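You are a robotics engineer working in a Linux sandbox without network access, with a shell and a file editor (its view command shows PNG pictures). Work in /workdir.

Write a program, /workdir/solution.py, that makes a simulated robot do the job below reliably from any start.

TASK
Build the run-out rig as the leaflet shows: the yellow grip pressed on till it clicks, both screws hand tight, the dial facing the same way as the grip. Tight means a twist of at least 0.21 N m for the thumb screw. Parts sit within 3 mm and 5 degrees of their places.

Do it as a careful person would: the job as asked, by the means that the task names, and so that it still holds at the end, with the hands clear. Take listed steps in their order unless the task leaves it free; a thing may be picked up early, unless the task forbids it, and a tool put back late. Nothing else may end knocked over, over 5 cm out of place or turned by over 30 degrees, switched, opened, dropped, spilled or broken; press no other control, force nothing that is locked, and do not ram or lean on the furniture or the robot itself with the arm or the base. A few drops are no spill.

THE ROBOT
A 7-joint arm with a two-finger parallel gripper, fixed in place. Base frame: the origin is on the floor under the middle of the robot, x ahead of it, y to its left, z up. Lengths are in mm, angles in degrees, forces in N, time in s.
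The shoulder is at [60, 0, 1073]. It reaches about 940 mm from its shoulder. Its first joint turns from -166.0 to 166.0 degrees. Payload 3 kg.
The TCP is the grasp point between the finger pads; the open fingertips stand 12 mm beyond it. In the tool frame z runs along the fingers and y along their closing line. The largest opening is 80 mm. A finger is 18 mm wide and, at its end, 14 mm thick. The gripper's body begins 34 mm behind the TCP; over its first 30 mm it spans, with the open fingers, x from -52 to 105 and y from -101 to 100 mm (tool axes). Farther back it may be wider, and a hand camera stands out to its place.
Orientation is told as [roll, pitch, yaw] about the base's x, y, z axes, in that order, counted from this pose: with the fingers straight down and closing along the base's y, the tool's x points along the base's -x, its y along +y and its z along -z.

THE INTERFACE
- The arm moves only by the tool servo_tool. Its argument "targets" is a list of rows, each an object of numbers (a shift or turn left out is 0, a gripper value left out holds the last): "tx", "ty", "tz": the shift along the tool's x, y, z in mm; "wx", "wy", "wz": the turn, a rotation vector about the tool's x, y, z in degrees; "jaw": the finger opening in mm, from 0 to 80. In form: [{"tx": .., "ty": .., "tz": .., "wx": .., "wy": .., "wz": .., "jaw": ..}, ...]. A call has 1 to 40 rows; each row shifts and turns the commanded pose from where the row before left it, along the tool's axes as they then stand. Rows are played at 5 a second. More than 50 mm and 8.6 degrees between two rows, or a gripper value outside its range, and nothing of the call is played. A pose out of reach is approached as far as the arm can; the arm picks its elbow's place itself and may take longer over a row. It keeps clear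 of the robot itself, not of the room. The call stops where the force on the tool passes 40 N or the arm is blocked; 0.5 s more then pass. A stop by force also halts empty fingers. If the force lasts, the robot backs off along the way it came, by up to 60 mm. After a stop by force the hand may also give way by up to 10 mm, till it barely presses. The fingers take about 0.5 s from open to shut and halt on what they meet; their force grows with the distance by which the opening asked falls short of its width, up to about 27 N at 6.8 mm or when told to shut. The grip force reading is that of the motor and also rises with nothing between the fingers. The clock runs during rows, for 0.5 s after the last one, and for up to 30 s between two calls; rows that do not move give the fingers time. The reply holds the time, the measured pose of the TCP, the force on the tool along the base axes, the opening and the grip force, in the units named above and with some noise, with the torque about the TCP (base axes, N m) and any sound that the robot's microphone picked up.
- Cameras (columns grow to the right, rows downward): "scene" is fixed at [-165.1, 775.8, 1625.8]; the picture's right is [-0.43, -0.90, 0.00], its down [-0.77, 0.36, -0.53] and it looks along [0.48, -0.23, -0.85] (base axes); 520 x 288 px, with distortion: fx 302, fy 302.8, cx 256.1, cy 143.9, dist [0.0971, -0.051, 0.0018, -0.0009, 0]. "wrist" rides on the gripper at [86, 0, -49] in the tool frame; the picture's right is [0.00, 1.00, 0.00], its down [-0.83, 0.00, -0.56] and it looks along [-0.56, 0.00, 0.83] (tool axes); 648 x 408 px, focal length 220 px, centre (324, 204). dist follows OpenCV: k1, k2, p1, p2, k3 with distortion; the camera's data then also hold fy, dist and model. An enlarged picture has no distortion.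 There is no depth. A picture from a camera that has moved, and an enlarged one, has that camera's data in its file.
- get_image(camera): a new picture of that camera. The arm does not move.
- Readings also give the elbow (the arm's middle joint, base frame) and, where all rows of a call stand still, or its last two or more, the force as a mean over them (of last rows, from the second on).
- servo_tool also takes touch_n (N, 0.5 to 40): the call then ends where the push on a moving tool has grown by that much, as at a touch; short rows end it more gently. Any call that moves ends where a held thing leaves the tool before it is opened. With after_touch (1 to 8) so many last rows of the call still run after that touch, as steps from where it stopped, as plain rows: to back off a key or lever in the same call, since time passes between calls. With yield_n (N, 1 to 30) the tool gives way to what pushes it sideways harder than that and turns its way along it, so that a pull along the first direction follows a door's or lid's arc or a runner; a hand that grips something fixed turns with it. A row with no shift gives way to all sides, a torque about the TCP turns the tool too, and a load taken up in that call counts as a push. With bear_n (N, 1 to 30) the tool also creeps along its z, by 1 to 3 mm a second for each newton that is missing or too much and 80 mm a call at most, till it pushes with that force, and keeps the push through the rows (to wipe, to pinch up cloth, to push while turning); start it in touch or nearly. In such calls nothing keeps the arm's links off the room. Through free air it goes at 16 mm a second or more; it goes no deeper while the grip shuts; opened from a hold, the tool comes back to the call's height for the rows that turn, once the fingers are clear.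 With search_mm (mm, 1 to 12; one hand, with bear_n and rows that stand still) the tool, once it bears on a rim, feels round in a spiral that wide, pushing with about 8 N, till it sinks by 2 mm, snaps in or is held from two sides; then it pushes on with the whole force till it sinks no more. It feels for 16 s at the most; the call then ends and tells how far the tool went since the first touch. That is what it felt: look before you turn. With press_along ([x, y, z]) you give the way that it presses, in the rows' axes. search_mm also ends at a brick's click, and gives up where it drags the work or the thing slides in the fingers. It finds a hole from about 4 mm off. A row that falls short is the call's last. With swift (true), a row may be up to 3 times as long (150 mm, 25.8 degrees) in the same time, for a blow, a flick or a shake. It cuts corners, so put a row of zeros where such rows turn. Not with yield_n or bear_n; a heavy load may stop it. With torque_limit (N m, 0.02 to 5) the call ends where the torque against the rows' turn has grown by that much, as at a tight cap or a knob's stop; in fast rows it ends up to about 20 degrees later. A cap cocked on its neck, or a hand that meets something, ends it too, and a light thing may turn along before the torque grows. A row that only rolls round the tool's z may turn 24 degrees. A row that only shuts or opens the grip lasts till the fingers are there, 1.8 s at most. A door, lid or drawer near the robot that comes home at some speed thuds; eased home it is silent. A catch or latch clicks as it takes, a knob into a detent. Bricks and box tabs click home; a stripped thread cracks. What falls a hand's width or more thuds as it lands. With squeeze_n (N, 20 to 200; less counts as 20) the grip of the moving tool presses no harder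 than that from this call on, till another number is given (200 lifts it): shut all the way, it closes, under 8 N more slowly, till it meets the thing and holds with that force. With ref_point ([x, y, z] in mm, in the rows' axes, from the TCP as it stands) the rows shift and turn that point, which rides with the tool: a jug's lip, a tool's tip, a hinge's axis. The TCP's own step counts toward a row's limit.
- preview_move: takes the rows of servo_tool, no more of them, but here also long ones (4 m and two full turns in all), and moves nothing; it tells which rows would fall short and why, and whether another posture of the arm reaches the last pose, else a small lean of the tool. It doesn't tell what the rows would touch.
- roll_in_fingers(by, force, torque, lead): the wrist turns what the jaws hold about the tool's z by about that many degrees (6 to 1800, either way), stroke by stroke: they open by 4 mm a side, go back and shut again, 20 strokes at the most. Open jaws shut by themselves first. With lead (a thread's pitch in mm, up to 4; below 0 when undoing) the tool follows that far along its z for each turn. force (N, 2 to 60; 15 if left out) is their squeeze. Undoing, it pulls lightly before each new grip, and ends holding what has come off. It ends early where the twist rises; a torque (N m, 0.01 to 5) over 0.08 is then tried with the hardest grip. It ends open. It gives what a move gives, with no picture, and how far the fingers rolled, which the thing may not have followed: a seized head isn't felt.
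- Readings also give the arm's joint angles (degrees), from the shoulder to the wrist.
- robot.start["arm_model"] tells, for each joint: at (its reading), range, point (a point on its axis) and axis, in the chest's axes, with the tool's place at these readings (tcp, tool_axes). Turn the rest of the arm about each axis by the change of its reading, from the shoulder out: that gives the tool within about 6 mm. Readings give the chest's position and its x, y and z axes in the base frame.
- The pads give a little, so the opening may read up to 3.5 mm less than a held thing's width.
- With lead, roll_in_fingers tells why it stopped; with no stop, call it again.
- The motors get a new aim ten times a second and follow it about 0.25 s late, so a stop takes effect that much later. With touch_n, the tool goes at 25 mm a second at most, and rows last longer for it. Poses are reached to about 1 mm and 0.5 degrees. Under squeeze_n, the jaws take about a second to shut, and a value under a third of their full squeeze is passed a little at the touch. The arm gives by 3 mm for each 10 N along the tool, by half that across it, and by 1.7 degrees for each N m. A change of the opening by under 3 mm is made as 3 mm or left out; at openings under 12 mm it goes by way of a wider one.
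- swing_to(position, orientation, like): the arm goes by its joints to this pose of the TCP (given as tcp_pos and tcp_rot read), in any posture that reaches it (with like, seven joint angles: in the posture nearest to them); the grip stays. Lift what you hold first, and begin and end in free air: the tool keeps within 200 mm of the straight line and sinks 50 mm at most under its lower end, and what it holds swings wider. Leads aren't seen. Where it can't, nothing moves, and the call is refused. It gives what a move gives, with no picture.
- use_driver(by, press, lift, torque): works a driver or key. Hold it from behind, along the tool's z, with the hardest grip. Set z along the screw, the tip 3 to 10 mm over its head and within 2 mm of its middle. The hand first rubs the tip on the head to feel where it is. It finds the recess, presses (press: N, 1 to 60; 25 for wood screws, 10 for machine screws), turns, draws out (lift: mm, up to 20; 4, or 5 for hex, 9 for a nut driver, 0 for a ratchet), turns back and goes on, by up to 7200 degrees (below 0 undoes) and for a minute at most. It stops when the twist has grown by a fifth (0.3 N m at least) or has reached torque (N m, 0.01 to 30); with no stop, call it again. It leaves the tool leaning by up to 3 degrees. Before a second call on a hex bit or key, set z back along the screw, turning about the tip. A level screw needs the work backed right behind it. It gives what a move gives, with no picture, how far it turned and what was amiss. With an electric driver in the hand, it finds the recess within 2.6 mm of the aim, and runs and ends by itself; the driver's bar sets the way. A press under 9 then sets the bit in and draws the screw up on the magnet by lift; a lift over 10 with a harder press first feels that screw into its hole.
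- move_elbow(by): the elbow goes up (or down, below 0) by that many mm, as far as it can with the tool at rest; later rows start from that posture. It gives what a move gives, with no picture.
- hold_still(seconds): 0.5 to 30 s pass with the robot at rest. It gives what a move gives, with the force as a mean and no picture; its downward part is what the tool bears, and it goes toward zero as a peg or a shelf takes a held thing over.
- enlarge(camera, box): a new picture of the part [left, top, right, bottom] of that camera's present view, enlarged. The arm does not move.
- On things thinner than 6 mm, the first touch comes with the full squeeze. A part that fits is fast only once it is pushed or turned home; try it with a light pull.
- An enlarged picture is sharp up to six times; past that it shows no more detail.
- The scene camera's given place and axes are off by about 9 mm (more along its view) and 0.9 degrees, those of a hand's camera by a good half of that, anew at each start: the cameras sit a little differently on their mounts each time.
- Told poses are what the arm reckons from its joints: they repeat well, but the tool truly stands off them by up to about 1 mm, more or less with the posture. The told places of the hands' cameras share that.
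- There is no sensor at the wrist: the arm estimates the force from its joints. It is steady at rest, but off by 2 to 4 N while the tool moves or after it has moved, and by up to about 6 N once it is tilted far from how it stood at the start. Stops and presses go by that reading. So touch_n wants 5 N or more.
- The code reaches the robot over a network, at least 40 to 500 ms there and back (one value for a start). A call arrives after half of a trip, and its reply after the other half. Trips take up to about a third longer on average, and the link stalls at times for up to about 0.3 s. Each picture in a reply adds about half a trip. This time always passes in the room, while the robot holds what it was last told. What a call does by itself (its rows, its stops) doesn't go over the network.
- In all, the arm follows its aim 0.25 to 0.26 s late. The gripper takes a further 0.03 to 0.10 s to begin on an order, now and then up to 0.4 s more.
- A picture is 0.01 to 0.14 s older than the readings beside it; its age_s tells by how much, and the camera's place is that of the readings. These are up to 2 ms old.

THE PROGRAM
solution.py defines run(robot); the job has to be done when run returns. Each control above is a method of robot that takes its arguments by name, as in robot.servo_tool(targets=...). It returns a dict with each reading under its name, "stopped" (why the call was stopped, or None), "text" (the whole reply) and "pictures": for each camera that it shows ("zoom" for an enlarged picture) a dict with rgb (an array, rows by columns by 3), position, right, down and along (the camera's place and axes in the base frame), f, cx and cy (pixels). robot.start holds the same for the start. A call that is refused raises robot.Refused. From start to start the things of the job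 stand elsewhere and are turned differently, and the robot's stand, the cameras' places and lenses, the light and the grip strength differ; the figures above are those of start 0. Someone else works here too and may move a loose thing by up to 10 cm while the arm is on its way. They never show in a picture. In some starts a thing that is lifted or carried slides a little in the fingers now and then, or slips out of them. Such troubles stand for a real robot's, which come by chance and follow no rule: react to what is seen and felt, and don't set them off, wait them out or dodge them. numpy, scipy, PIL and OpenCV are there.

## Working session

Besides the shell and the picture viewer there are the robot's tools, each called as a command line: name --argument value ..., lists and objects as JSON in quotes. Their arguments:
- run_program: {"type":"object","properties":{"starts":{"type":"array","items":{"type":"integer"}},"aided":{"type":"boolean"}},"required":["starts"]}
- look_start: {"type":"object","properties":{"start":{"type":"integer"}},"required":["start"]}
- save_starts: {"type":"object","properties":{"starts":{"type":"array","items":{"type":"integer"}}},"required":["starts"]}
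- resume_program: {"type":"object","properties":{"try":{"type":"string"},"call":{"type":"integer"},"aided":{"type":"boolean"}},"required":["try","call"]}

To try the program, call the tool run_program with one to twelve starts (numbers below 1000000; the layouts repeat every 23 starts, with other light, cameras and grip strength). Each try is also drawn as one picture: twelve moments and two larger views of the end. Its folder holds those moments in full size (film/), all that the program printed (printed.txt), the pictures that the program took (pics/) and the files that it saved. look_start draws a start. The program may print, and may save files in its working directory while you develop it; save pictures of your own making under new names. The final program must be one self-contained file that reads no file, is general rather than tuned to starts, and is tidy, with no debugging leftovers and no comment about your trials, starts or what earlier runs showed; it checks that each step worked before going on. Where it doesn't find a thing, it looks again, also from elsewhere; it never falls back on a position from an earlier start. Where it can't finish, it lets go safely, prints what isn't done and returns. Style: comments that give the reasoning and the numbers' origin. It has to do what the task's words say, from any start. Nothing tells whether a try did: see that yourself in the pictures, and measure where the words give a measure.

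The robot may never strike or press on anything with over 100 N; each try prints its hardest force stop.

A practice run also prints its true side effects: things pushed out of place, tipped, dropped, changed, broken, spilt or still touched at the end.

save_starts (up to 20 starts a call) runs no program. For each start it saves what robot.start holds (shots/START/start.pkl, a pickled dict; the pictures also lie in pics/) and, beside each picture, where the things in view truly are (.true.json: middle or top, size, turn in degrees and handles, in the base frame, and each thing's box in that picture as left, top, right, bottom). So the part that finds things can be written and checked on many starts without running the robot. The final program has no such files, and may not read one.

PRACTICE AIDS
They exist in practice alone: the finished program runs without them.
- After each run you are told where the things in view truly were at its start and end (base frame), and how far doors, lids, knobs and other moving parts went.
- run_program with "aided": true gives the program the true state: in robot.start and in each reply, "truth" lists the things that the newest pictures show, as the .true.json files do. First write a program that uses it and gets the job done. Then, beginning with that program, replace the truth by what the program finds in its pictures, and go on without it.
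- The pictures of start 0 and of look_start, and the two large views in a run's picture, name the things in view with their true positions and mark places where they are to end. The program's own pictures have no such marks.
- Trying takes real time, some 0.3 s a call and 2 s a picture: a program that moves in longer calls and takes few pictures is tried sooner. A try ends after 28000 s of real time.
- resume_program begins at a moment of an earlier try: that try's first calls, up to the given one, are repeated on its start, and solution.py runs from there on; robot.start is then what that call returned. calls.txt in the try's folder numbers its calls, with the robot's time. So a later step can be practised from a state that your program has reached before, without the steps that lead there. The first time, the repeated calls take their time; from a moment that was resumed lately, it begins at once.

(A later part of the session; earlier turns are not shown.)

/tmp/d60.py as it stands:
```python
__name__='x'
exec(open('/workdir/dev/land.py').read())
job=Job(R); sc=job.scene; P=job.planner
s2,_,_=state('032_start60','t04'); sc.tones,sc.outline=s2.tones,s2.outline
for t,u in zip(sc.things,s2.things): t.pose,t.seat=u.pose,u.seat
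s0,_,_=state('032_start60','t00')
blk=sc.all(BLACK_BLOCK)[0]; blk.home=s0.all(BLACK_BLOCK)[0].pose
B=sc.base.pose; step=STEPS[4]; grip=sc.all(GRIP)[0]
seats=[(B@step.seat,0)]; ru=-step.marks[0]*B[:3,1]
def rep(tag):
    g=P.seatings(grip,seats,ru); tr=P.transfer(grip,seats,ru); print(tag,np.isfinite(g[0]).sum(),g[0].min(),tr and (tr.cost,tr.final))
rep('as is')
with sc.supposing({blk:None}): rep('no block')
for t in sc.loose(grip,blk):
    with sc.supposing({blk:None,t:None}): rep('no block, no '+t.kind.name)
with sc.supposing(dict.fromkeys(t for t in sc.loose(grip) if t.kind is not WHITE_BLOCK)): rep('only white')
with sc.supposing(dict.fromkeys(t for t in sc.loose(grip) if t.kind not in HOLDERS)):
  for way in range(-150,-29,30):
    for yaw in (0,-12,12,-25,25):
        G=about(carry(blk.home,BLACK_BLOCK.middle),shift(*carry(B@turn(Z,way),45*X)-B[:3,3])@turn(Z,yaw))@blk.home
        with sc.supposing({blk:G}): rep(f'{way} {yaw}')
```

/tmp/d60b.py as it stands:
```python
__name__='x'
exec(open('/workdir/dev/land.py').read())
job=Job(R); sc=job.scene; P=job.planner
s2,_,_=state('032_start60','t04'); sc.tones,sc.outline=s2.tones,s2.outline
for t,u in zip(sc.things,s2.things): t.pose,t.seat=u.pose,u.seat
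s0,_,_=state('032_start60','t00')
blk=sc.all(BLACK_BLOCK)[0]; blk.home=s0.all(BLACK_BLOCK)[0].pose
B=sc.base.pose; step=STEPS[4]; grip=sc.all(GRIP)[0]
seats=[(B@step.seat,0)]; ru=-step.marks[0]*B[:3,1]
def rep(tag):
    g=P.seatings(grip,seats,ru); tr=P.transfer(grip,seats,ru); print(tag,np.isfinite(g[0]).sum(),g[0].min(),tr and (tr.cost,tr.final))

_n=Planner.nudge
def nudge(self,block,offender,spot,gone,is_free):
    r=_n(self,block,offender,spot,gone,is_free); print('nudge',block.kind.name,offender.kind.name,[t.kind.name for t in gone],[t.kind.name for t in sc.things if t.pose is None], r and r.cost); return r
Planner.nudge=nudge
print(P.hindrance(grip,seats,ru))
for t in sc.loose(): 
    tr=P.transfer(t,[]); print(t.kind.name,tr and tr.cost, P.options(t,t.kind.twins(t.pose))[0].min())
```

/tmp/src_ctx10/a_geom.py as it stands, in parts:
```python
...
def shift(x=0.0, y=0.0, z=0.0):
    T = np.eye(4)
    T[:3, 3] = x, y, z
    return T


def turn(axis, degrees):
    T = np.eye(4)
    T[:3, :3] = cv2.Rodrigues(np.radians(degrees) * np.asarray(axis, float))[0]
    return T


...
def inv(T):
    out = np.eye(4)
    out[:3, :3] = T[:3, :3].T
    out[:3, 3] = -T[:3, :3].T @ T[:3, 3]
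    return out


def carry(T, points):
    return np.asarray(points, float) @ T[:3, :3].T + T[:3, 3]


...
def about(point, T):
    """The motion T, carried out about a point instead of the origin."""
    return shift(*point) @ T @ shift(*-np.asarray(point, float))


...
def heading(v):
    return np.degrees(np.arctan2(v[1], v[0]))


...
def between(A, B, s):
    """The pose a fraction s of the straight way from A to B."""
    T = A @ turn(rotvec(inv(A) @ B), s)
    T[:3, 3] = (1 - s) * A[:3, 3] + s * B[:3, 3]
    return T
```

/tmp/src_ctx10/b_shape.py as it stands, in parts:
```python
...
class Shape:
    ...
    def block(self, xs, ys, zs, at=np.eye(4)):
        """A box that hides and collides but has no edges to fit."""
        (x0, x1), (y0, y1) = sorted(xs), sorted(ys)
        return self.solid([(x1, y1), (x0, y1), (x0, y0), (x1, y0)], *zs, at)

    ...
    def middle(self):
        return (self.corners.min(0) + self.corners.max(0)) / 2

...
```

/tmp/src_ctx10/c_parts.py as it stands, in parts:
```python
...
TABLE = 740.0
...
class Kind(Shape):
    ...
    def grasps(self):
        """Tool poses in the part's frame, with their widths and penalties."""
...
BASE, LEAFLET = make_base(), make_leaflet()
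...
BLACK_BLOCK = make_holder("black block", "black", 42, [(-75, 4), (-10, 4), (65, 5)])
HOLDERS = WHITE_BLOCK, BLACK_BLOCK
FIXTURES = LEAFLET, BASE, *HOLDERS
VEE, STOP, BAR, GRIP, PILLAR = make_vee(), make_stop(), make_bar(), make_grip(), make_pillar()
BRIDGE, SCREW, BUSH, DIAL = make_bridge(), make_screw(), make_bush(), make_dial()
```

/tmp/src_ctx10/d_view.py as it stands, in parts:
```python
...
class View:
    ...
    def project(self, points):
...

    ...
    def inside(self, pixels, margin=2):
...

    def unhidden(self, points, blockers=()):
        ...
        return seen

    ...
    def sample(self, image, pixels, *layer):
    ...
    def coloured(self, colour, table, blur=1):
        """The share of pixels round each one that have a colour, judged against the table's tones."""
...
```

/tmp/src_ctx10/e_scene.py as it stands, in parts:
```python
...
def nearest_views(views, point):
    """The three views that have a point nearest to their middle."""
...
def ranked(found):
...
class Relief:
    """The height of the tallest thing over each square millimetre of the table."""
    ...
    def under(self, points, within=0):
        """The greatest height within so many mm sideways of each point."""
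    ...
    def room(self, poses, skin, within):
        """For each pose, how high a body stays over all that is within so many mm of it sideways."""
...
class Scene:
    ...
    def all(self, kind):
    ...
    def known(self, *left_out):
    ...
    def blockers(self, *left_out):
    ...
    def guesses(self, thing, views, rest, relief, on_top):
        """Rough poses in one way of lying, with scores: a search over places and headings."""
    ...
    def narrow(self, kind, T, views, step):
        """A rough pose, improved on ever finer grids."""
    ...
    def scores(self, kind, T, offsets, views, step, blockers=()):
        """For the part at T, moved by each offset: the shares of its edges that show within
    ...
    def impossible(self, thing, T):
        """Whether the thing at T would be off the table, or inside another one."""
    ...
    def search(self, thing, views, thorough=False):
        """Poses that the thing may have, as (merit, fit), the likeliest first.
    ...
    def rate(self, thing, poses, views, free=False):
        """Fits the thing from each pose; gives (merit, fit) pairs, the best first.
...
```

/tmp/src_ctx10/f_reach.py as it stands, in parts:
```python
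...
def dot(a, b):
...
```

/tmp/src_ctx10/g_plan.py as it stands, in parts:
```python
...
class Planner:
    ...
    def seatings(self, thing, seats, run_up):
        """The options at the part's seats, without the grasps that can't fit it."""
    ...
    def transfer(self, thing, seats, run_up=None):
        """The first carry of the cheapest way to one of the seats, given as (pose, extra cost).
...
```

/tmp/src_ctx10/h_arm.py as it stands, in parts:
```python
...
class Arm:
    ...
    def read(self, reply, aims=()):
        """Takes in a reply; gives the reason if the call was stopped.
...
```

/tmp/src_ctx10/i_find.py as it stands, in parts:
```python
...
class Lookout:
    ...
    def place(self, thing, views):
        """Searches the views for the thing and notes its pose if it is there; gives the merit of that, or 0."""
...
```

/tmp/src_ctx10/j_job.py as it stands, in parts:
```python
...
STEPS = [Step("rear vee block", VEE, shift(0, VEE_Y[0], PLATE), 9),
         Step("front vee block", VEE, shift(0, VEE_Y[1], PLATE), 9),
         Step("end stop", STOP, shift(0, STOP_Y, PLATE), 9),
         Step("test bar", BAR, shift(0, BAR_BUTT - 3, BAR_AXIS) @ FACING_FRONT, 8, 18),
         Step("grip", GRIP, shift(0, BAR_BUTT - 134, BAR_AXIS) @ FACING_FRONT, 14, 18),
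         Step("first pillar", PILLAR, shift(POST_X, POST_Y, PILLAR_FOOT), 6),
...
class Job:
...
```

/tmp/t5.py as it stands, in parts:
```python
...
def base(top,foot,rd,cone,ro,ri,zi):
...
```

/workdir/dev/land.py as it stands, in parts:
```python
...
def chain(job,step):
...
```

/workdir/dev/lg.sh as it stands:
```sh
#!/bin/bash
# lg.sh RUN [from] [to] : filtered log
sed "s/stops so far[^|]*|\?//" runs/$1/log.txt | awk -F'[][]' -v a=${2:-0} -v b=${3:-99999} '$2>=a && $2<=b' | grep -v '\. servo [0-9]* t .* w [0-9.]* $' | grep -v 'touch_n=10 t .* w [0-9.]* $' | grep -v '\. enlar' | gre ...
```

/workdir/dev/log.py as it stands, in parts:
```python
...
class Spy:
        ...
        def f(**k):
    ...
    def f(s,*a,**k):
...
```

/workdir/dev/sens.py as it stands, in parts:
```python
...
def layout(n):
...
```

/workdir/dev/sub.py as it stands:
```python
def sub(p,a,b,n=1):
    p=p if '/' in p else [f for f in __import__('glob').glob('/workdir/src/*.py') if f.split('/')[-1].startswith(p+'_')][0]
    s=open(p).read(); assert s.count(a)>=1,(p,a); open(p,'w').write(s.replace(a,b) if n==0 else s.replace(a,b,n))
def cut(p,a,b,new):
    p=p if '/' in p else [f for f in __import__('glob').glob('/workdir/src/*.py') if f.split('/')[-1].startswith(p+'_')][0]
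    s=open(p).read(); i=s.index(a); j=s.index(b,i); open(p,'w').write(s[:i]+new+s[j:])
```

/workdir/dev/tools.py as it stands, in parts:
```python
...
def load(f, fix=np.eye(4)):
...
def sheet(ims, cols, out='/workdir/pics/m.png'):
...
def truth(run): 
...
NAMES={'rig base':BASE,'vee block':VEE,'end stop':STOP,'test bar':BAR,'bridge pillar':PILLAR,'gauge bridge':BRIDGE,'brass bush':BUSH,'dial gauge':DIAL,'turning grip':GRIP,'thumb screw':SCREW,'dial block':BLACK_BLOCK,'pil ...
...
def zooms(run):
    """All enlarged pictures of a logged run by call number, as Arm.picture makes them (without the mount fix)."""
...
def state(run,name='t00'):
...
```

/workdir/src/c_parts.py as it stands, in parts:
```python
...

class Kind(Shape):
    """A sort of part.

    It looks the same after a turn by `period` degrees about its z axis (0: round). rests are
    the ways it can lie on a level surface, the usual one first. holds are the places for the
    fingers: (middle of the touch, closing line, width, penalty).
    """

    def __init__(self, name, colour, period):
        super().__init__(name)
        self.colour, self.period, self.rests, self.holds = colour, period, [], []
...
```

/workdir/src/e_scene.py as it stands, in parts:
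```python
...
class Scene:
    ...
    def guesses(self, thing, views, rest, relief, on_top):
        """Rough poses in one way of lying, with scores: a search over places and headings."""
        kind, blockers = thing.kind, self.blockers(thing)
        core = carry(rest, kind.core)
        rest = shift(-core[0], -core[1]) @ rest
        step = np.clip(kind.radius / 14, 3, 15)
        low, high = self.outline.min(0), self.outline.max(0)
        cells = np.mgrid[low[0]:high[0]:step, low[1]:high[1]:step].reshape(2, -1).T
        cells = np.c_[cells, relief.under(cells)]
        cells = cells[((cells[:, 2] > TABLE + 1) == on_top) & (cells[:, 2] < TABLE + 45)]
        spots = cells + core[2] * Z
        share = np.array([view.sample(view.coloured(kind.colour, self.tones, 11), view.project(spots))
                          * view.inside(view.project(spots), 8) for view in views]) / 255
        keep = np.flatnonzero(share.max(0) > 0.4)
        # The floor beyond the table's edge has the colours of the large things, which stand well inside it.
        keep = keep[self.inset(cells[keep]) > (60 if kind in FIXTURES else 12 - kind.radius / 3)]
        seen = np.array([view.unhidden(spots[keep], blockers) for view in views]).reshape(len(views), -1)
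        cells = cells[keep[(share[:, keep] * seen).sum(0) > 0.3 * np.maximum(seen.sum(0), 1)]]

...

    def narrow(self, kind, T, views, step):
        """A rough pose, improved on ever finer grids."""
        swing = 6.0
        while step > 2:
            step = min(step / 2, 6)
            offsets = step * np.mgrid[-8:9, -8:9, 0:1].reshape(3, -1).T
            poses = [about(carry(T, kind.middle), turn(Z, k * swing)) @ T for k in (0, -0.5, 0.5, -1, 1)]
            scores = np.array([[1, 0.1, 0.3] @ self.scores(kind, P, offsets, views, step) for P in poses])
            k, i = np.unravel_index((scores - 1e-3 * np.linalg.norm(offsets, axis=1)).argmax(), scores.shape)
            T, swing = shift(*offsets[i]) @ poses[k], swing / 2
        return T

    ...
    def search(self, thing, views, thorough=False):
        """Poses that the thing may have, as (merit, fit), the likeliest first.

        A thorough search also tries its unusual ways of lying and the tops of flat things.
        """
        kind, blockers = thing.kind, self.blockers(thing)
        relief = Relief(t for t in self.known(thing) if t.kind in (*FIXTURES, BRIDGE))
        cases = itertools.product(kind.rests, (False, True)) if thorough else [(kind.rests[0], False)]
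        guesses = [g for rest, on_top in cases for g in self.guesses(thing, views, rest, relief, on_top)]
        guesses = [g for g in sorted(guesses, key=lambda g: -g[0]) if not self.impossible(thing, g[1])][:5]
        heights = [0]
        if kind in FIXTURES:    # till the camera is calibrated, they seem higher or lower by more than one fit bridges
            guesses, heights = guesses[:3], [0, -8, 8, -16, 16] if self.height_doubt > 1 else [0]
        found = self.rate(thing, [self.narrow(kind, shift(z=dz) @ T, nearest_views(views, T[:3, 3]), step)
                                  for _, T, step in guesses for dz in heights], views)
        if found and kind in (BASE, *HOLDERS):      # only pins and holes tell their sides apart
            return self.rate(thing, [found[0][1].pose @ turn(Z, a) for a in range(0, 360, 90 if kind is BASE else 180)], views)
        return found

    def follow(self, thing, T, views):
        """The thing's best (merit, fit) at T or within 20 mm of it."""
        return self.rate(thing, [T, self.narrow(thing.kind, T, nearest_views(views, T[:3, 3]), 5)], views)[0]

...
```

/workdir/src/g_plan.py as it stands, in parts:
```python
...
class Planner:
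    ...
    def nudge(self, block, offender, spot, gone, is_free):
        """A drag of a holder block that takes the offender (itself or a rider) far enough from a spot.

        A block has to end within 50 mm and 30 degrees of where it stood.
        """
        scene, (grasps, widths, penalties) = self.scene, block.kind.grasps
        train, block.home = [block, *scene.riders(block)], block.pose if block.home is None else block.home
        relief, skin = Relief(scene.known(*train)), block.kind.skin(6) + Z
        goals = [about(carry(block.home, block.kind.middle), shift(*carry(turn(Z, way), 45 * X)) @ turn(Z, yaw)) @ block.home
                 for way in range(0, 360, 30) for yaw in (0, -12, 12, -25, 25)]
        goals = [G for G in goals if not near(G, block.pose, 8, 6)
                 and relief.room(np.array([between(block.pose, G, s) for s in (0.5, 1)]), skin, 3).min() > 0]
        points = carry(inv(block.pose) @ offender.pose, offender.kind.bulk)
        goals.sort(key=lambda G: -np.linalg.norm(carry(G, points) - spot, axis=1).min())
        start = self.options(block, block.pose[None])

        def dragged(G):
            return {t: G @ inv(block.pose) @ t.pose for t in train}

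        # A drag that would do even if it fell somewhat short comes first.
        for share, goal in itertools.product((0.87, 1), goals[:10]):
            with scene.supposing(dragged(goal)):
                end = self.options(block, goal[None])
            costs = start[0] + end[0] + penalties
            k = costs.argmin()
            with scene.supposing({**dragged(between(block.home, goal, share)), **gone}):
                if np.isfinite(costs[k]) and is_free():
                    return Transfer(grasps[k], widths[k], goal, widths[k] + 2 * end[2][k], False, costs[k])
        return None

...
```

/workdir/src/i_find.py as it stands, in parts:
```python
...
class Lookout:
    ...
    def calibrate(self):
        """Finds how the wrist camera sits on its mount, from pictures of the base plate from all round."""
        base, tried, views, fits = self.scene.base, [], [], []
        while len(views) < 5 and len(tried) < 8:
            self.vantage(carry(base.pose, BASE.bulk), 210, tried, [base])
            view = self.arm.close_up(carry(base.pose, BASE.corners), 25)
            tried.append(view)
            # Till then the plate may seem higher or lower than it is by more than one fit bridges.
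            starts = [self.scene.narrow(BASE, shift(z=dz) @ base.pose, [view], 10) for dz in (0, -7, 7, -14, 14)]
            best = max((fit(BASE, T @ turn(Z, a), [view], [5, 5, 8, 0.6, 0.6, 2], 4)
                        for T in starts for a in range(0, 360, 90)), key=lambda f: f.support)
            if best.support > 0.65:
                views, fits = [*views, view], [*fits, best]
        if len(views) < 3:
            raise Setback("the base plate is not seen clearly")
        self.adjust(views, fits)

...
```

```bash
cd /workdir; python3 - <<'E'
s=open('/tmp/d60.py').read().split("rep('as is')")[0]
s+='''
print(blk.pose, blk.home, carry(blk.pose,BLACK_BLOCK.corners)[:,2], carry(blk.home,BLACK_BLOCK.corners)[:,2])
'''
open('/tmp/d60b.py','w').write(s)
E
OMP_NUM_THREADS=1 python3 /tmp/d60b.py; dev/lg.sh 032_start60 103 118
```

```text
[[  0.85   0.52   0.   694.25]
 [ -0.52   0.85  -0.   244.09]
 [ -0.    -0.     1.   739.27]
 [  0.     0.     0.     1.  ]] [[  0.73   0.68  -0.   717.58]
 [ -0.68   0.73  -0.   282.74]
 [ -0.     0.     1.   739.16]
 [  0.     0.     0.     1.  ]] [738.89 739.64 739.64 738.89 780.89 781.63 781.63 780.89] [739.15 739.27 739.16 739.05 781.15 781.27 781.16 781.05]
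[103] measure end stop pf 0.80 n 103 col 0.88 [-0.3 -0.2 -0.5 -0. 0. -0.2]
[103] SAVED t03 real 462
[103] ===== fitting the test bar
[103] next_carry test bar black block cost 0.0 final False w 56 rel 74.0 tilts 0 0 goal [695.1 243.8 739.2]
[106] confirm black block merit 1.30 pf 0.76 n 308 [-0. 0. 0.3] [ 0. -0. 1.]
[110] home_in miss [-0.1 0.3 -0.3] q [ 14. 51. 12. 84. -12. 46. -107.]
[111] . servo 5 touch_n=8 t 268.4 p [717.7, 282.4, 771.6] F [-2.9, -2.5, 0.9] w 73.4 
[112] grip w 56.0 of 56 gap 9.0 [ 0.1 0.6 -0.2 0.2 -0.2 0.2]
[116] next_carry test bar test bar cost 3.4 final True w 12 rel 30.0 tilts 72 18 goal [538.8 450.8 786.5]
```

```bash
cd /workdir
python3 - <<'E'
exec(open('dev/sub.py').read())
sub('c','''

class Kind(Shape):''','''

def on_table(T):
    """The pose that has the place and heading of T, but stands flat on the table."""
    return shift(*T[:2, 3], TABLE) @ turn(Z, heading(T[:3, 0]))


class Kind(Shape):''')
sub('g','relief.room(np.array([between(block.pose, G, s) for s in (0.5, 1)]), skin, 3).min() > 0]','relief.room(np.array([on_table(between(block.pose, G, s)) for s in (0.5, 1)]), skin, 3).min() > 0]')
E
OMP_NUM_THREADS=1 python3 - <<'E'
s=open('/tmp/d60.py').read().split("rep('as is')")[0]
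s+='''
print(chain(job,step))
'''
exec(s)
E
cat /tmp/s1.txt /tmp/s2.txt | grep '!!!'; wc -l /tmp/s1.txt /tmp/s2.txt
cat > /tmp/ds.py <<'E'
import sys
n,seed,upto=map(int,sys.argv[1:4])
exec(open('/workdir/dev/sens.py').read())
job=layout(n); sc=job.scene; rng=np.random.default_rng(seed*100+n); P=job.planner
riders={b:sc.riders(b) for b in sc.known() if b.kind in (*HOLDERS,BRIDGE)}; carried=sum(riders.values(),[])
for t in sc.known(*carried):
    s=2.5 if t.kind is LEAFLET else .8
    M=about(t.middle,shift(*rng.normal(0,s,2))@turn(Z,rng.normal(0,.5)))
    for u in [t]+riders.get(t,[]): u.pose=M@u.pose
B=sc.base.pose
for step in STEPS[:upto]:
    before=[t for t in sc.all(step.kind) if t.seat is None]
    ok,o=chain(job,step); print(step.name,ok,o)
    th=min(before,key=lambda t:np.linalg.norm(t.middle-carry(B@step.seat,step.kind.middle)))
    if not ok: break
    th.seat=inv(B)@th.pose; job.fitted[step]=th
pickle.dump(([(t.pose,t.seat,t.home) for t in sc.things],sc.outline),open(f'/tmp/case{n}.pkl','wb'))
im=Relief(sc.known()).height; im=np.clip((im-740)*3,0,255).astype(np.uint8)
cv2.polylines(im,[(sc.outline-Relief.LOW).astype(np.int32)],True,255); cv2.circle(im,(560,700),10,255)
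cv2.imwrite(f'/workdir/pics/case{n}.png',im[250:1650,400:1600][::-1])
E
(OMP_NUM_THREADS=1 python3 /tmp/ds.py 6 3 10 > /tmp/o6.txt 2>&1 &  OMP_NUM_THREADS=1 python3 /tmp/ds.py 19 2 5 > /tmp/o19.txt 2>&1; wait); cat /tmp/o6.txt /tmp/o19.txt; python3 dev/mont.py pics/m.png 2 0.6 pics/case6.png pics/case19.png
```

```text
(True, ' thumb screw17>17(0.8) black block0>0(0.0) 0>0(5.6) 54>36(2.4)')
6 3 27s 11 screw: NONE!!!
19 2 47s 12 grip: NONE!!! | no late settle
  44 /tmp/s1.txt
  44 /tmp/s2.txt
  88 total
rear vee block True  0>0(0.0)
front vee block True  0>0(0.0)
end stop True  9>9(0.1)
test bar True  72>18(4.4)
grip True  27>63(4.1)
first pillar True  0>0(0.0)
second pillar True  0>0(0.0)
bridge True  0>0(0.3)
first screw True  37>45(2.9)
second screw False  NONE
rear vee block True  0>0(0.0)
front vee block True  9>9(0.1)
end stop True  0>0(0.0)
test bar True  72>18(6.5) 0>0(0.5)
grip False  NONE
```

View /workdir/pics/m.png

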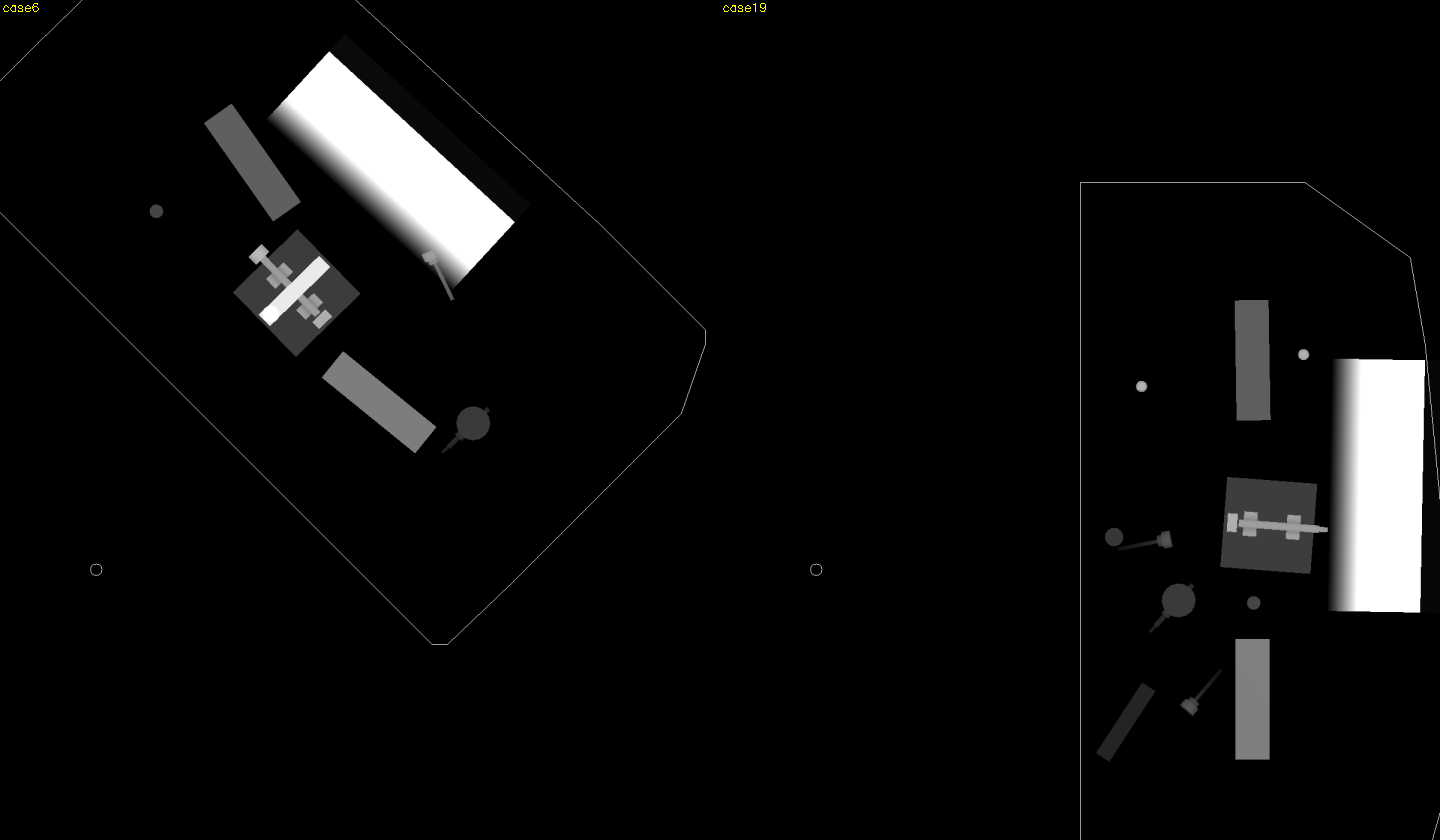

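```bash
cd /workdir; grep -h RESULT runs/030_*/log.txt | grep -i leaf | head -12 | cut -c1-200; cat > /tmp/m19.py <<'E'
exec(open('/workdir/dev/sens.py').read())
job=layout(6); sc=job.scene
for t in sc.all(SCREW): print(t.middle,t.pose[:3,2],t.askew)
print([(t['name'],t.get('centre')) for t in truth('010_start6') if 'screw' in t['name']])
job=layout(19); sc=job.scene; B=sc.base.pose; P=job.planner
for step in STEPS[:4]:
    th=[t for t in sc.all(step.kind) if t.seat is None][0]; th.pose=B@step.seat; th.seat=step.seat
step=STEPS[4]; grip=sc.all(GRIP)[0]; L=sc.all(LEAFLET)[0]; L0=L.pose
seats=[(B@step.seat,0)]
for mark in (27.8,23):
  for d in range(-2,14,2):
    L.pose=shift(*B[:3,1]*d)@L0
    g=P.seatings(grip,seats,-mark*B[:3,1]); tr=P.transfer(grip,seats,-mark*B[:3,1]); print(mark,d,np.isfinite(g[0]).sum(),g[0].min().round(2),tr and (round(tr.cost,1),tr.final))
E
OMP_NUM_THREADS=1 python3 /tmp/m19.py; ls runs | grep -E '_start(6|29|52|75|98|121|19|203)$'
```

```text
[353.79 188.16 749.29] [-0.34 -0.93  0.14] False
[633.3  490.4  773.07] [-0.42  0.89  0.14] False
[('thumb screw', [528.0, 336.0, 749.0]), ('thumb screw', [354.0, 189.0, 749.0])]
27.8 -2 3 2.23 (np.float64(10.6), False)
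27.8 0 1 3.96 (np.float64(13.0), False)
27.8 2 1 5.26 (np.float64(14.3), False)
27.8 4 0 inf None
27.8 6 0 inf None
27.8 8 0 inf None
27.8 10 0 inf None
27.8 12 0 inf None
23 -2 9 1.63 (np.float64(9.9), False)
23 0 6 1.63 (np.float64(9.9), False)
23 2 5 1.63 (np.float64(10.0), False)
23 4 1 3.17 (np.float64(12.2), False)
23 6 1 5.27 (np.float64(14.3), False)
23 8 0 inf None
23 10 0 inf None
23 12 0 inf None
010_start6
021_start6
027_start19
029_start121
030_start203
031_start121
```

```bash
cd /workdir; cat > /tmp/m19.py <<'E'
exec(open('/workdir/dev/sens.py').read())
job=layout(19); sc=job.scene; B=sc.base.pose; P=job.planner
for step in STEPS[:4]:
    th=[t for t in sc.all(step.kind) if t.seat is None][0]; th.pose=B@step.seat; th.seat=step.seat
step=STEPS[4]; grip=sc.all(GRIP)[0]; L=sc.all(LEAFLET)[0]; L0=L.pose
print(carry(inv(B)@L0,LEAFLET.solids[0][2]).round(1), B[:3,3], heading(B[:3,1]))
seats=[(B@step.seat,0)]
g=P.seatings(grip,seats,-23*B[:3,1])
for k in np.flatnonzero(np.isfinite(g[0])):
    T=g[1][k]@GRIP.grasps[0][k]; print(k,g[0][k].round(2),GRIP.grasps[2][k],'z',(inv(B)@T)[:3,2],'x',(inv(B)@T)[:3,0],'p',(inv(B)@T)[:3,3],g[2][k])
for r in ('027_start19','030_start203'):
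    s,_,_=state(r); print(carry(inv(s.base.pose)@s.all(LEAFLET)[0].pose,LEAFLET.solids[0][2])[4:].round(1))
E
OMP_NUM_THREADS=1 python3 /tmp/m19.py;  dev/lg.sh 027_start19 | awk '/fitting the grip/{f=1} /first pillar/{f=0} f' | cut -c1-170 | head -70; grep -h RESULT runs/030_start203/log.txt | cut -c1-600
```

```text
[[-125.8 -266.1  261.8]
 [ 293.8 -246.7  261.6]
 [ 286.7  -95.9    0.1]
 [-132.8 -115.2    0.3]
 [-125.9 -263.5  263.3]
 [ 293.7 -244.1  263.1]
 [ 286.6  -93.3    1.6]
 [-133.  -112.6    1.8]] [811.7   74.72 740.57] 175.84048970207652
92 1.76 0.13 z [-0.   -0.45 -0.89] x [ 0.   -0.89  0.45] p [  0.   -88.41  49.6 ] 9.0
93 1.69 0.4 z [-0.   -0.45 -0.89] x [ 0.   -0.89  0.45] p [  0.   -87.28  51.83] 9.0
94 1.63 0.33 z [-0.   -0.45 -0.89] x [ 0.   -0.89  0.45] p [  0.   -84.85  47.79] 9.0
100 2.77 0.4 z [-0.   -0.59 -0.81] x [ 0.   -0.81  0.59] p [  0.   -86.47  51.34] 9.0
102 3.16 0.33 z [-0.   -0.59 -0.81] x [ 0.   -0.81  0.59] p [  0.   -91.18  51.67] 9.0
380 3.16 0.6000000000000001 z [-0.   -0.59 -0.81] x [ 0.   -0.81  0.59] p [  0.   -90.47  51.34] 9.0
[[-123.  -263.5  263.3]
 [ 296.6 -244.5  263.3]
 [ 289.8  -93.7    1.7]
 [-129.8 -112.7    1.7]]
[[-125.9 -263.5  263.3]
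 [ 293.7 -244.1  263.1]
 [ 286.6  -93.3    1.6]
 [-133.  -112.6    1.8]]
[147] ===== fitting the grip
[147] next_carry grip grip cost 12.4 final False w 30 rel 48.0 tilts 27 63 goal [ 787.3 -181.4 797. ]
[150] confirm grip merit 1.15 pf 0.65 n 141 [-0.2 -1. -0.2] [-0. 0. 1.]
[154] home_in miss [-0.5 0.8 -0. ] q [ -55. 46. 51. 128. -20. 38. -105.]
[155] . servo 5 touch_n=8 t 286.7 p [556.0, 51.5, 758.2] F [1.0, 2.2, 0.0] w 48.0 
[156] grip w 29.0 of 30 gap 9.0 [ 0.7 0.3 0. -0.4 0.2 0. ]
[159] measure held grip pf 0.65 n 111 col 0.69 [-0. -0. -0.1 0.2 -0.5 -0.1]
[160] . servo 7 touch_n=8 t 297.1 p [786.6, -162.7, 808.4] F [1.1, -0.9, 0.9] w 29.0 
[161] . servo 6 touch_n=6 t 298.9 p [786.7, -162.8, 800.4] F [-0.6, -0.2, 3.1] w 29.0 
[164] next_carry grip grip cost 4.7 final True w 30 rel 48.0 tilts 36 36 goal [892.7 69.4 786.7]
[167] confirm grip merit 1.05 pf 0.57 n 141 [-6.5 0.1 0.1] [-0. 1. 0.]
[169] confirm grip merit 1.01 pf 0.62 n 151 [-7.3 0.2 0.3] [0. 1. 0.]
[174] home_in miss [-0.3 0.5 -0.1] q [-33. 66. 20. 56. 15. 74. 63.]
[175] . servo 5 touch_n=8 t 327.2 p [779.1, -175.7, 801.9] F [0.3, 1.0, -0.7] w 48.0 
[176] grip w 29.2 of 30 gap 9.0 [-0. -0.8 -0.1 0.2 -0.2 0.3]
[179] measure held grip pf 0.59 n 101 col 0.36 [-0. -0.2 0.1 0.1 0.5 0. ]
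[181] measure held grip pf 0.55 n 111 col 0.47 [ 0.4 0. -0.1 0. 0.3 -0. ]
[182] measure base pf 0.34 n 38 col 0.14 [ 1.1 -0.2 -0.1 0. 0. -0. ]
[187] home_in miss [-0. 0.2 0.2] q [ -14. 77. 32. 55. -65. 26. -137.]
[201] . servo 2 t 361.0 p [893.5, 68.3, 792.8] F [10.8, -0.5, -1.8] w 29.2 heard: snap
[203] press_on True gap -0.1 [-0.1 0.3 0.5]
[206] SAVED t05 real 611
[206] ===== checking the end stop
[208] measure base pf 0.84 n 433 col 0.78 [-0.4 -0.5 0.2 0. 0. 0. ]
[209] measure end stop pf 0.85 n 125 col 0.81 [-0. 0.3 0.5 0.9 -0.4 0.2]
[209] SAVED t06 real 615
[209] ===== laying the bar at its stop
[211] measure base pf 0.77 n 404 col 0.81 [-0.2 0. 0. -0. -0.1 0.1]
[212] measure grip pf 0.67 n 139 col 0.58 [ 0.7 -0.5 0.2 0. 0. -0. ]
[212] SAVED t07 real 619
[28] RESULT mean 1.33 [-3.7 -1.  11.1 -0.1 -0.5  0.4] [ 4.8  0.2 -0.1] test bar e1 m1.04
```

```bash
cd /workdir; grep -n 'marks' src/*.py dev/log.py dev/land.py dev/sens.py | cut -c1-170; for r in 021_start6 029_start121 031_start121; do grep 'place thumb' runs/$r/log.txt | head -8; echo; done; cat > /tmp/s6.py <<'E'
exec(open('/workdir/dev/tools.py').read())
run='031_start121'; sc,fix,call=state(run); z=zooms(run); V=[z[c] for c in z.calls[:8]]
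for v in V: v.pose=v.told@fix
print([ (t.kind.name,t.middle.round()) for t in sc.known() if t.kind in (SCREW,BLACK_BLOCK)])
s=sc.all(SCREW)[1]; s.pose=None
for th in (False,True):
    print([(round(m,2),round(f.proof,2),f.count,carry(f.pose,SCREW.middle).round()) for m,f in sc.search(s,V,th)])
ims=[]
for v in nearest_views(V,np.array([528,336,749.])):
    u=v.project(np.array([528,336,749.])).astype(int); im=cv2.copyMakeBorder(v.rgb[:,:,::-1],100,100,100,100,0)[u[1]:u[1]+200,u[0]:u[0]+200]; ims.append(cv2.resize(im,None,fx=2,fy=2))
sheet(ims,3)
E
OMP_NUM_THREADS=1 python3 /tmp/s6.py
```

```text
src/e_scene.py:198:        marks = np.linspace(0, run[-1], 40, endpoint=False)
src/e_scene.py:199:        halo = np.c_[np.interp(marks, run, rim[:, 0]), np.interp(marks, run, rim[:, 1]), np.full(40, TABLE)]
src/h_arm.py:62:    def home_in(self, goal, way, marks, tip=(0, 0, 0)):
src/h_arm.py:63:        """Nears the goal along a direction, halting at each of the marks (mm short of it).
src/h_arm.py:69:        for mark in marks:
src/j_job.py:29:        self.marks = (depth or rim) + np.array([14, 10, 7, 4.5, 2.5]) * (0.7 if kind is GRIP else 1)
src/j_job.py:269:            arm.move(shift(*-step.marks[0] * way) @ aim, step=5)
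src/j_job.py:285:        arm.travel(shift(*(18 * Z - step.marks[0] * way)) @ planned, relief)
src/j_job.py:294:            aim = arm.home_in(tool, way, step.marks, load.pose[:3, 3])
src/j_job.py:302:            arm.move(shift(*-step.marks[0] * way) @ aim, step=5)
src/j_job.py:312:        seats, run_up = [(seat, 0)], -step.marks[0] * self.base.pose[:3, 1] if kind is GRIP else None
dev/log.py:91:trace(Arm,'home_in',lambda s,r,goal,way,marks,tip=(0,0,0):('miss',carry(s.pose,tip)-carry(goal,tip)+marks[-1]*way,'q',s.joints.round()))

[28]   place thumb screw ([356.0, 189.0, 750.0], [-0.3, -0.9, 0.1], '1.13 0.49')
[28]   place thumb screw ([942.0, 541.0, 750.0], [0.7, -0.7, 0.1], '0.88 0.29')
[61]   place thumb screw ([630.0, 491.0, 776.0], [-0.5, 0.9, 0.1], '0.89 0.22')
[119]   place thumb screw ([523.0, 77.0, 761.0], [0.3, -1.0, 0.1], '0.91 0.33')
[199]   place thumb screw NOT FOUND
[260]   place thumb screw ([520.0, 83.0, 763.0], [0.3, -1.0, 0.1], '0.94 0.33')
[363]   place thumb screw NOT FOUND
[416]   place thumb screw NOT FOUND

[28]   place thumb screw ([354.0, 188.0, 749.0], [-0.3, -0.9, 0.1], '1.27 0.64')
[28]   place thumb screw ([633.0, 490.0, 773.0], [-0.4, 0.9, 0.1], '0.91 0.22')
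[61]   place thumb screw ([515.0, 136.0, 761.0], [0.2, -1.0, 0.1], '0.93 0.30')
[125]   place thumb screw ([612.0, 525.0, 814.0], [-0.0, 0.0, -1.0], '0.92 0.24')
[181]   place thumb screw ([612.0, 524.0, 814.0], [-0.0, 0.0, -1.0], '0.90 0.23')
[305]   place thumb screw ([632.0, 504.0, 815.0], [-0.0, -0.0, -1.0], '0.91 0.23')
[363]   place thumb screw ([532.0, 340.0, 749.0], [0.8, -0.6, 0.1], '0.96 0.40')
[467]   place thumb screw ([531.0, 339.0, 749.0], [0.8, -0.6, 0.1], '1.05 0.45')

[('black block', array([531., 280., 761.])), ('thumb screw', array([354., 188., 749.])), ('thumb screw', array([633., 490., 773.]))]
[(np.float64(0.86), np.float64(0.39), 361, array([999., 475., 749.])), (np.float64(0.39), np.float64(0.34), 332, array([989., 494., 749.])), (np.float64(-0.16), np.float64(0.15), 648, array([ 50., 583., 749.])), (np.float64(-0.31), np.float64(0.23), 259, array([356., 187., 749.])), (np.float64(-0.48), np.float64(0.0), 0, array([354., 188., 749.]))]
[(np.float64(0.91), np.float64(0.22), 716, array([633., 490., 773.])), (np.float64(0.88), np.float64(0.29), 522, array([516., 126., 761.])), (np.float64(0.87), np.float64(0.22), 607, array([634., 508., 815.])), (np.float64(0.81), np.float64(0.22), 647, array([487., 270., 791.])), (np.float64(0.71), np.float64(0.15), 794, array([284., 673., 781.]))]grep: runs/021_start6/log.txt: No such file or directory
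```

View /workdir/pics/m.png

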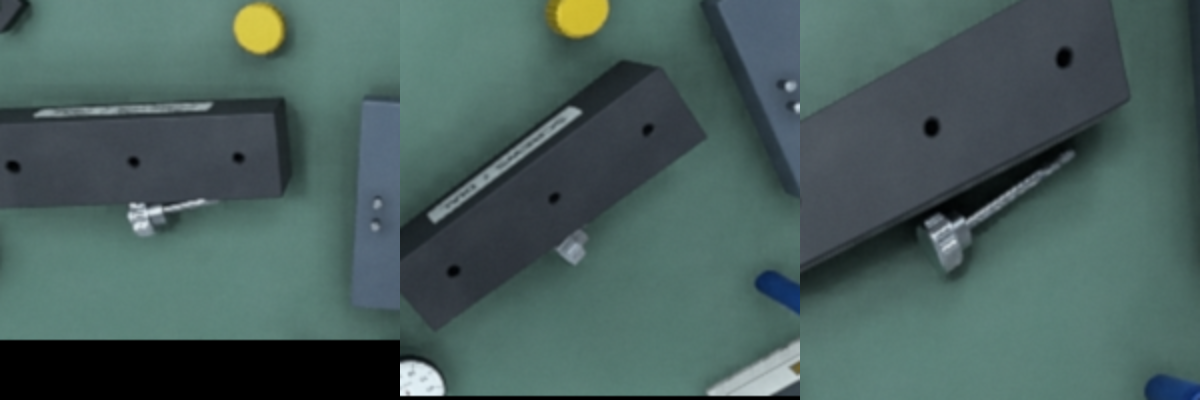

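```bash
cd /workdir; cat > /tmp/s6.py <<'E'
exec(open('/workdir/dev/tools.py').read())
run='031_start121'; sc,fix,call=state(run); z=zooms(run); V=[z[c] for c in z.calls[:8]]
for v in V: v.pose=v.told@fix
s=sc.all(SCREW)[1]; s.pose=None; kind=SCREW
T=shift(531,339,TABLE)@turn(Z,heading([.8,-.6]))@SCREW.rests[0]
best=sc.rate(s,[shift(dx,dy)@about([531,339,0],turn(Z,a))@T for dx in (-3,0,3) for dy in (-3,0,3) for a in (-5,0,5)],V)[0]; T=best[1].pose
print(best[0],best[1].proof,best[1].support,best[1].count,carry(T,kind.middle),T[:3,2])
core=carry(T,kind.core); print('core',core)
for v in V:
    px=v.project(core); print(v.inside(px,8), v.sample(v.coloured('steel',sc.tones,11),px)/255, v.unhidden(core[None],sc.blockers(s)), (v.sample(v.tones,px)-sc.tones).round(2))
relief = Relief(t for t in sc.known(s) if t.kind in (*FIXTURES, BRIDGE))
G=sorted(sc.guesses(s,V,kind.rests[0],relief,False),key=lambda g:-g[0])
for g in G[:12]: print(round(g[0],2),carry(g[1],kind.core).round(),g[1][:3,2],sc.impossible(s,g[1]))
near_=nearest_views(V,core)
for vs in (near_[:2],near_,[near_[2]]): print(sc.scores(kind,T,np.zeros((1,3)),vs,3.3)[:,0], sc.scores(kind,T,np.zeros((1,3)),vs,3.3,sc.blockers(s))[:,0])
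E
OMP_NUM_THREADS=1 python3 /tmp/s6.py; cat dev/det.py | head -40; ls runs | grep -E '^0(2[4-9]|3)' | tr '\n' ' '
```

```text
1.2348396948445068 0.5968181655569686 0.8470322266947539 903 [528.6  335.17 749.29] [ 0.85 -0.51  0.14]
core [561.34 315.68 754.79]
False 0.27450980392156865 [False] [-1.1  -0.15  0.02]
True 0.9686274509803922 [ True] [ 0.47 -0.23  0.13]
True 0.8941176470588236 [False] [-0.09 -0.22  0.08]
True 0.24705882352941178 [ True] [-0.4   0.01 -0.02]
True 0.9019607843137255 [ True] [ 0.11 -0.23  0.06]
True 0.8117647058823529 [ True] [ 0.47 -0.23  0.1 ]
False 0.0 [False] [-0.55 -0.04  0.01]
False 0.0 [False] [ 0.02 -0.24 -0.07]
1.46 [979. 497. 755.] [ 0.66 -0.74  0.14] True
1.44 [905. 575. 755.] [-0.66  0.74  0.14] True
1.43 [919. 561. 755.] [-0.66  0.74  0.14] True
1.42 [969. 507. 755.] [ 0.66 -0.74  0.14] True
1.33 [  98. 1012.  755.] [0.66 0.74 0.14] True
1.32 [350. 168. 755.] [-0.31 -0.94  0.14] False
1.3 [1026.  444.  755.] [ 0.66 -0.74  0.14] False
1.3 [347. 588. 755.] [ 0.49 -0.86  0.14] True
1.3 [ 24. 551. 755.] [-0.31 -0.94  0.14] False
1.3 [1009.  460.  755.] [ 0.66 -0.74  0.14] False
1.29 [ 101. 1015.  755.] [0.66 0.74 0.14] True
1.28 [350. 141. 755.] [-0.1  -0.98  0.14] False
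[0.47 0.87 0.32] [0.8  0.77 0.92]
[0.59 0.87 0.4 ] [0.81 0.82 0.92]
[0.77 0.78 0.56] [0.77 0.78 0.86]
exec(open('/workdir/dev/tools.py').read())
import time
def alltruth(run):
    s=int(run.split('start')[1]); d={}
    for t in json.load(open(f'/workdir/shots/{s}/pics/000_scene.true.json'))['things']+truth(run): d[(t['name'],tuple(t['centre']))]=t
    return list(d.values())
for run in [RUNS[int(a)] for a in sys.argv[1:]]:
    S,C=survey(run); tr=alltruth(run); sc=Scene(); sc.learn_table(S); out=[]; t00=time.time()
    fix=pickle.load(open(f'/tmp/scene_{run}.pkl','rb'))[-1]
    for v in S+C: v.pose=v.told@fix
    for th in sc.things:
        t0=time.time(); f=sc.search(th,S) if th.kind is not BAR else sc.rate(th,[sc.all(WHITE_BLOCK)[0].pose@shift(x,0,4) for x in (-75,75)],S)
        if not f or f[0][0]<(1.05 if th.kind is not BAR else 0.7): f=sc.search(th,S,True)
        if not f: out.append(f'{th.kind.name}:NONE'); continue
        th.pose=f[0][1].pose
        c=[t for t in tr if NAMES[t['name']] is th.kind]
        e=min([np.linalg.norm(th.middle-t['centre']) for t in c],default=-1)
        nxt=[m for m,r in f if np.linalg.norm(carry(r.pose,th.kind.middle)-th.middle)>25]
        
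        if f[0][0]<1.2 or e>4 or time.time()-t0>8 or (nxt and nxt[0]>1.05 and (th is sc.all(th.kind)[-1])): out.append(f'{th.kind.name[:5]}:{f[0][0]:.2f}/{f[0][1].support:.2f}/{nxt[0] if nxt else 0:.2f} e{e:.0f}{"!!!" if e>6 else ""} {time.time()-t0:.0f}s')
    print(run,round(time.time()-t00),' | '.join(out),flush=True)
    pickle.dump([(t.kind.name,t.pose) for t in sc.things]+[sc.tones,sc.outline,fix],open(f'/tmp/scene_{run}.pkl','wb'))
    sheet([overlay(v,sc.blockers(),1) for v in S],3,f'/tmp/det_{run}.png')
024_start13 024_start31 024_start35 024_start46 025_start33 025_start37 025_start38 025_start39 026_start12 026_start14 026_start15 026_start16 027_start18 027_start19 027_start20 027_start21 028_start5 028_start9 029_start117 029_start121 029_start125 029_start132 030_start200 030_start201 030_start202 030_start203 030_start204 030_start205 030_start207 030_start208 030_start209 030_start210 030_start211 030_start212 031_start117 031_start121 031_start125 031_start129 032_start56 032_start60 032_start61 032_start62 
```

```bash
cd /workdir; cat >> /tmp/s6.py <<'E'
import time; t0=time.time(); bl=sc.blockers(s)
R_=[([1,.5,.6]@sc.scores(kind,g[1],np.zeros((1,3)),nearest_views(V,g[1][:3,3]),g[2],bl)[:,0],g) for g in G if not sc.impossible(s,g[1])]
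print(len(G),time.time()-t0)
for r,g in sorted(R_,key=lambda r:-r[0])[:8]: print(round(r,2),round(g[0],2),carry(g[1],kind.core).round(),g[1][:3,2])
print()
for r,g in R_:
    if np.linalg.norm(carry(g[1],kind.core)-core)<60: print(round(r,2),round(g[0],2),carry(g[1],kind.core).round(),g[1][:3,2])
E
OMP_NUM_THREADS=1 python3 /tmp/s6.py | tail -14
```

```text
[0.47 0.87 0.32] [0.8  0.77 0.92]
[0.59 0.87 0.4 ] [0.81 0.82 0.92]
[0.77 0.78 0.56] [0.77 0.78 0.86]
104 0.5735673904418945
1.57 1.26 [562. 319. 755.] [ 0.8  -0.58  0.14]
1.32 1.3 [1026.  444.  755.] [ 0.66 -0.74  0.14]
1.29 1.3 [1009.  460.  755.] [ 0.66 -0.74  0.14]
1.28 1.08 [713. 259. 755.] [0.8  0.58 0.14]
1.27 1.11 [501. 343. 755.] [-0.97  0.21  0.14]
1.26 1.09 [505. 339. 755.] [-0.97  0.21  0.14]
1.23 1.25 [ 101. 1009.  755.] [0.8  0.58 0.14]
1.19 1.25 [663. 218. 755.] [-0.49 -0.86  0.14]

1.57 1.26 [562. 319. 755.] [ 0.8  -0.58  0.14]
```

```bash
cd /workdir; python3 - <<'E'
exec(open('dev/sub.py').read())
sub('e','''        guesses = [g for g in sorted(guesses, key=lambda g: -g[0]) if not self.impossible(thing, g[1])][:5]
''','''        guesses = [(T, step) for _, T, step in ranked(guesses) if not self.impossible(thing, T)][:60]
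        # The search took no account of what the known things hide, which wrongs a part that lies against one.
        guesses = sorted(guesses, key=lambda g: -np.dot([1, 0.5, 0.6], self.scores(
            kind, g[0], np.zeros((1, 3)), nearest_views(views, g[0][:3, 3]), g[1], blockers)[:, 0]))[:5]
''')
sub('e','for _, T, step in guesses for dz in heights','for T, step in guesses for dz in heights')
sub('e','''        cells = cells[((cells[:, 2] > TABLE + 1) == on_top) & (cells[:, 2] < TABLE + 45)]
''','''        level = (relief.under(cells, 2) < cells[:, 2] + 1) & (cells[:, 2] < TABLE + 45)
        cells = cells[(cells[:, 2] > TABLE + 1) & level if on_top else cells[:, 2] <= TABLE + 1]
''')
E
cat > dev/stock.py <<'E'
# re-places all parts from the stored first survey of runs; compares with the layout's truth
exec(open('/workdir/dev/tools.py').read())
import time
class R: start=pickle.load(open('/workdir/shots/0/start.pkl','rb')); Refused=Exception
def layout_truth(n):
    d=[]
    for f in glob.glob('/workdir/shots/*/pics/000_*.true.json')+glob.glob('/workdir/runs/*/truth0.json'):
        s=int(f.split('/')[3]) if 'shots' in f else int(f.split('start')[1].split('/')[0])
        if s%23==n:
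            j=json.load(open(f)); d+=[(NAMES[t['name']],np.array(t['centre'])) for t in (j['things'] if isinstance(j,dict) else j) if 'centre' in t]
    return d
for run in sys.argv[1:]:
    job=Job(R); sc0,fix,call=state(run); sc=job.scene; sc.tones,sc.outline,sc.height_doubt=sc0.tones,sc0.outline,.5
    z=zooms(run); V=[z[c] for c in z.calls[:8]]; tr=layout_truth(int(run.split('start')[1])%23); out=[]; t0=time.time()
    for v in V: v.pose=v.told@fix
    job.look.views=V
    for t,u in zip(sc.things,sc0.things):
        if t.kind in FIXTURES: t.pose=u.pose
    for t,u in zip(sc.things,sc0.things):
        if t is sc.base: continue
        m=job.look.place(t,V)
        if not m: out.append(f'{t.kind.name}:NONE!!!'); continue
        pf=sc.rate(t,[t.pose],V)[0][1].proof
        e=min([np.linalg.norm(t.middle-c) for k,c in tr if k is t.kind],default=-1); e0=min(np.linalg.norm(t.middle-w.middle) for w in sc0.known() if w.kind is t.kind)
        if min(e if e>=0 else 99,e0)>4 or pf<.48 or m<1.05 or e0>4: out.append(f'{t.kind.name[:5]}:{m:.2f}/{pf:.2f} e{e:.0f}/{e0:.0f}')
    print(run,f'{time.time()-t0:.0f}s',' | '.join(out),flush=True)
E
export OMP_NUM_THREADS=1; L=$(ls runs | grep -E '^0(29|3)' ); A=$(echo "$L" | awk 'NR%2'); B=$(echo "$L" | awk 'NR%2==0'); (python3 dev/stock.py $A > /tmp/k1.txt 2>&1 & python3 dev/stock.py $B > /tmp/k2.txt 2>&1 &) ; sleep 560; cat /tmp/k1.txt /tmp/k2.txt
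```

```text
029_start117 130s end s:1.01/0.45 e1/0 | pilla:1.08/0.47 e2/1 | pilla:1.05/0.41 e4/0 | vee b:1.04/0.44 e2/0 | vee b:0.99/0.39 e4/1 | thumb:1.12/0.43 e1/0 | thumb:0.99/0.35 e2/0
029_start125 41s 
030_start200 41s 
030_start202 48s 
030_start204 43s 
030_start207 39s 
030_start209 50s thumb:1.12/0.47 e1/0
030_start211 50s 
031_start117 48s 
031_start125 41s 
029_start121 164s dial:1.05/0.45 e5/1 | grip:0.95/0.46 e2/0 | bush:NONE!!! | pilla:0.94/0.32 e4/0 | pilla:0.89/0.29 e3/0 | test :1.15/0.42 e4/1 | vee b:0.99/0.39 e3/2 | vee b:0.94/0.37 e2/0 | thumb:1.11/0.47 e2/1 | thumb:0.88/0.25 e171/169
029_start132 43s 
030_start201 41s 
030_start203 37s 
030_start205 44s 
030_start208 47s 
030_start210 50s 
030_start212 45s thumb:1.17/0.47 e1/0
031_start121 68s thumb:0.94/0.40 e5/183
```

```bash
cd /workdir; sleep 100; cat /tmp/k1.txt /tmp/k2.txt | grep -v '^030\|^029'; grep -n 'narrow' src/*.py dev/log.py | cut -c1-200; python3 - <<'E'
exec(open('dev/sub.py').read())
sub('e','''    def narrow(self, kind, T, views, step):
        """A rough pose, improved on ever finer grids."""
        swing = 6.0
''','''    def narrow(self, thing, T, views, step):
        """A rough pose, improved on ever finer grids."""
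        kind, blockers, swing = thing.kind, self.blockers(thing), 6.0
''')
sub('e','self.scores(kind, P, offsets, views, step) for P in poses','self.scores(kind, P, offsets, views, step, blockers) for P in poses')
sub('e','self.narrow(kind, shift(z=dz)','self.narrow(thing, shift(z=dz)')
sub('e','self.narrow(thing.kind, T,','self.narrow(thing, T,')
sub('i','self.scene.narrow(BASE, shift','self.scene.narrow(base, shift')
E
export OMP_NUM_THREADS=1; python3 dev/stock.py 031_start121 030_start209 030_start207 &  python3 dev/stock.py 030_start212 032_start56 032_start60; wait
```

```text
031_start117 48s 
031_start125 41s 
032_start56 48s 
032_start61 53s 
031_start121 68s thumb:0.94/0.40 e5/183
031_start129 48s 
032_start60 49s 
src/e_scene.py:178:    def narrow(self, kind, T, views, step):
src/e_scene.py:239:        found = self.rate(thing, [self.narrow(kind, shift(z=dz) @ T, nearest_views(views, T[:3, 3]), step)
src/e_scene.py:247:        return self.rate(thing, [T, self.narrow(thing.kind, T, nearest_views(views, T[:3, 3]), 5)], views)[0]
src/i_find.py:60:            starts = [self.scene.narrow(BASE, shift(z=dz) @ base.pose, [view], 10) for dz in (0, -7, 7, -14, 14)]
030_start212 48s thumb:1.17/0.47 e1/0
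031_start121 52s thumb:1.23/0.59 e1/189
032_start56 46s 
030_start209 51s thumb:1.12/0.47 e1/0
030_start207 43s 
032_start60 53s 
```

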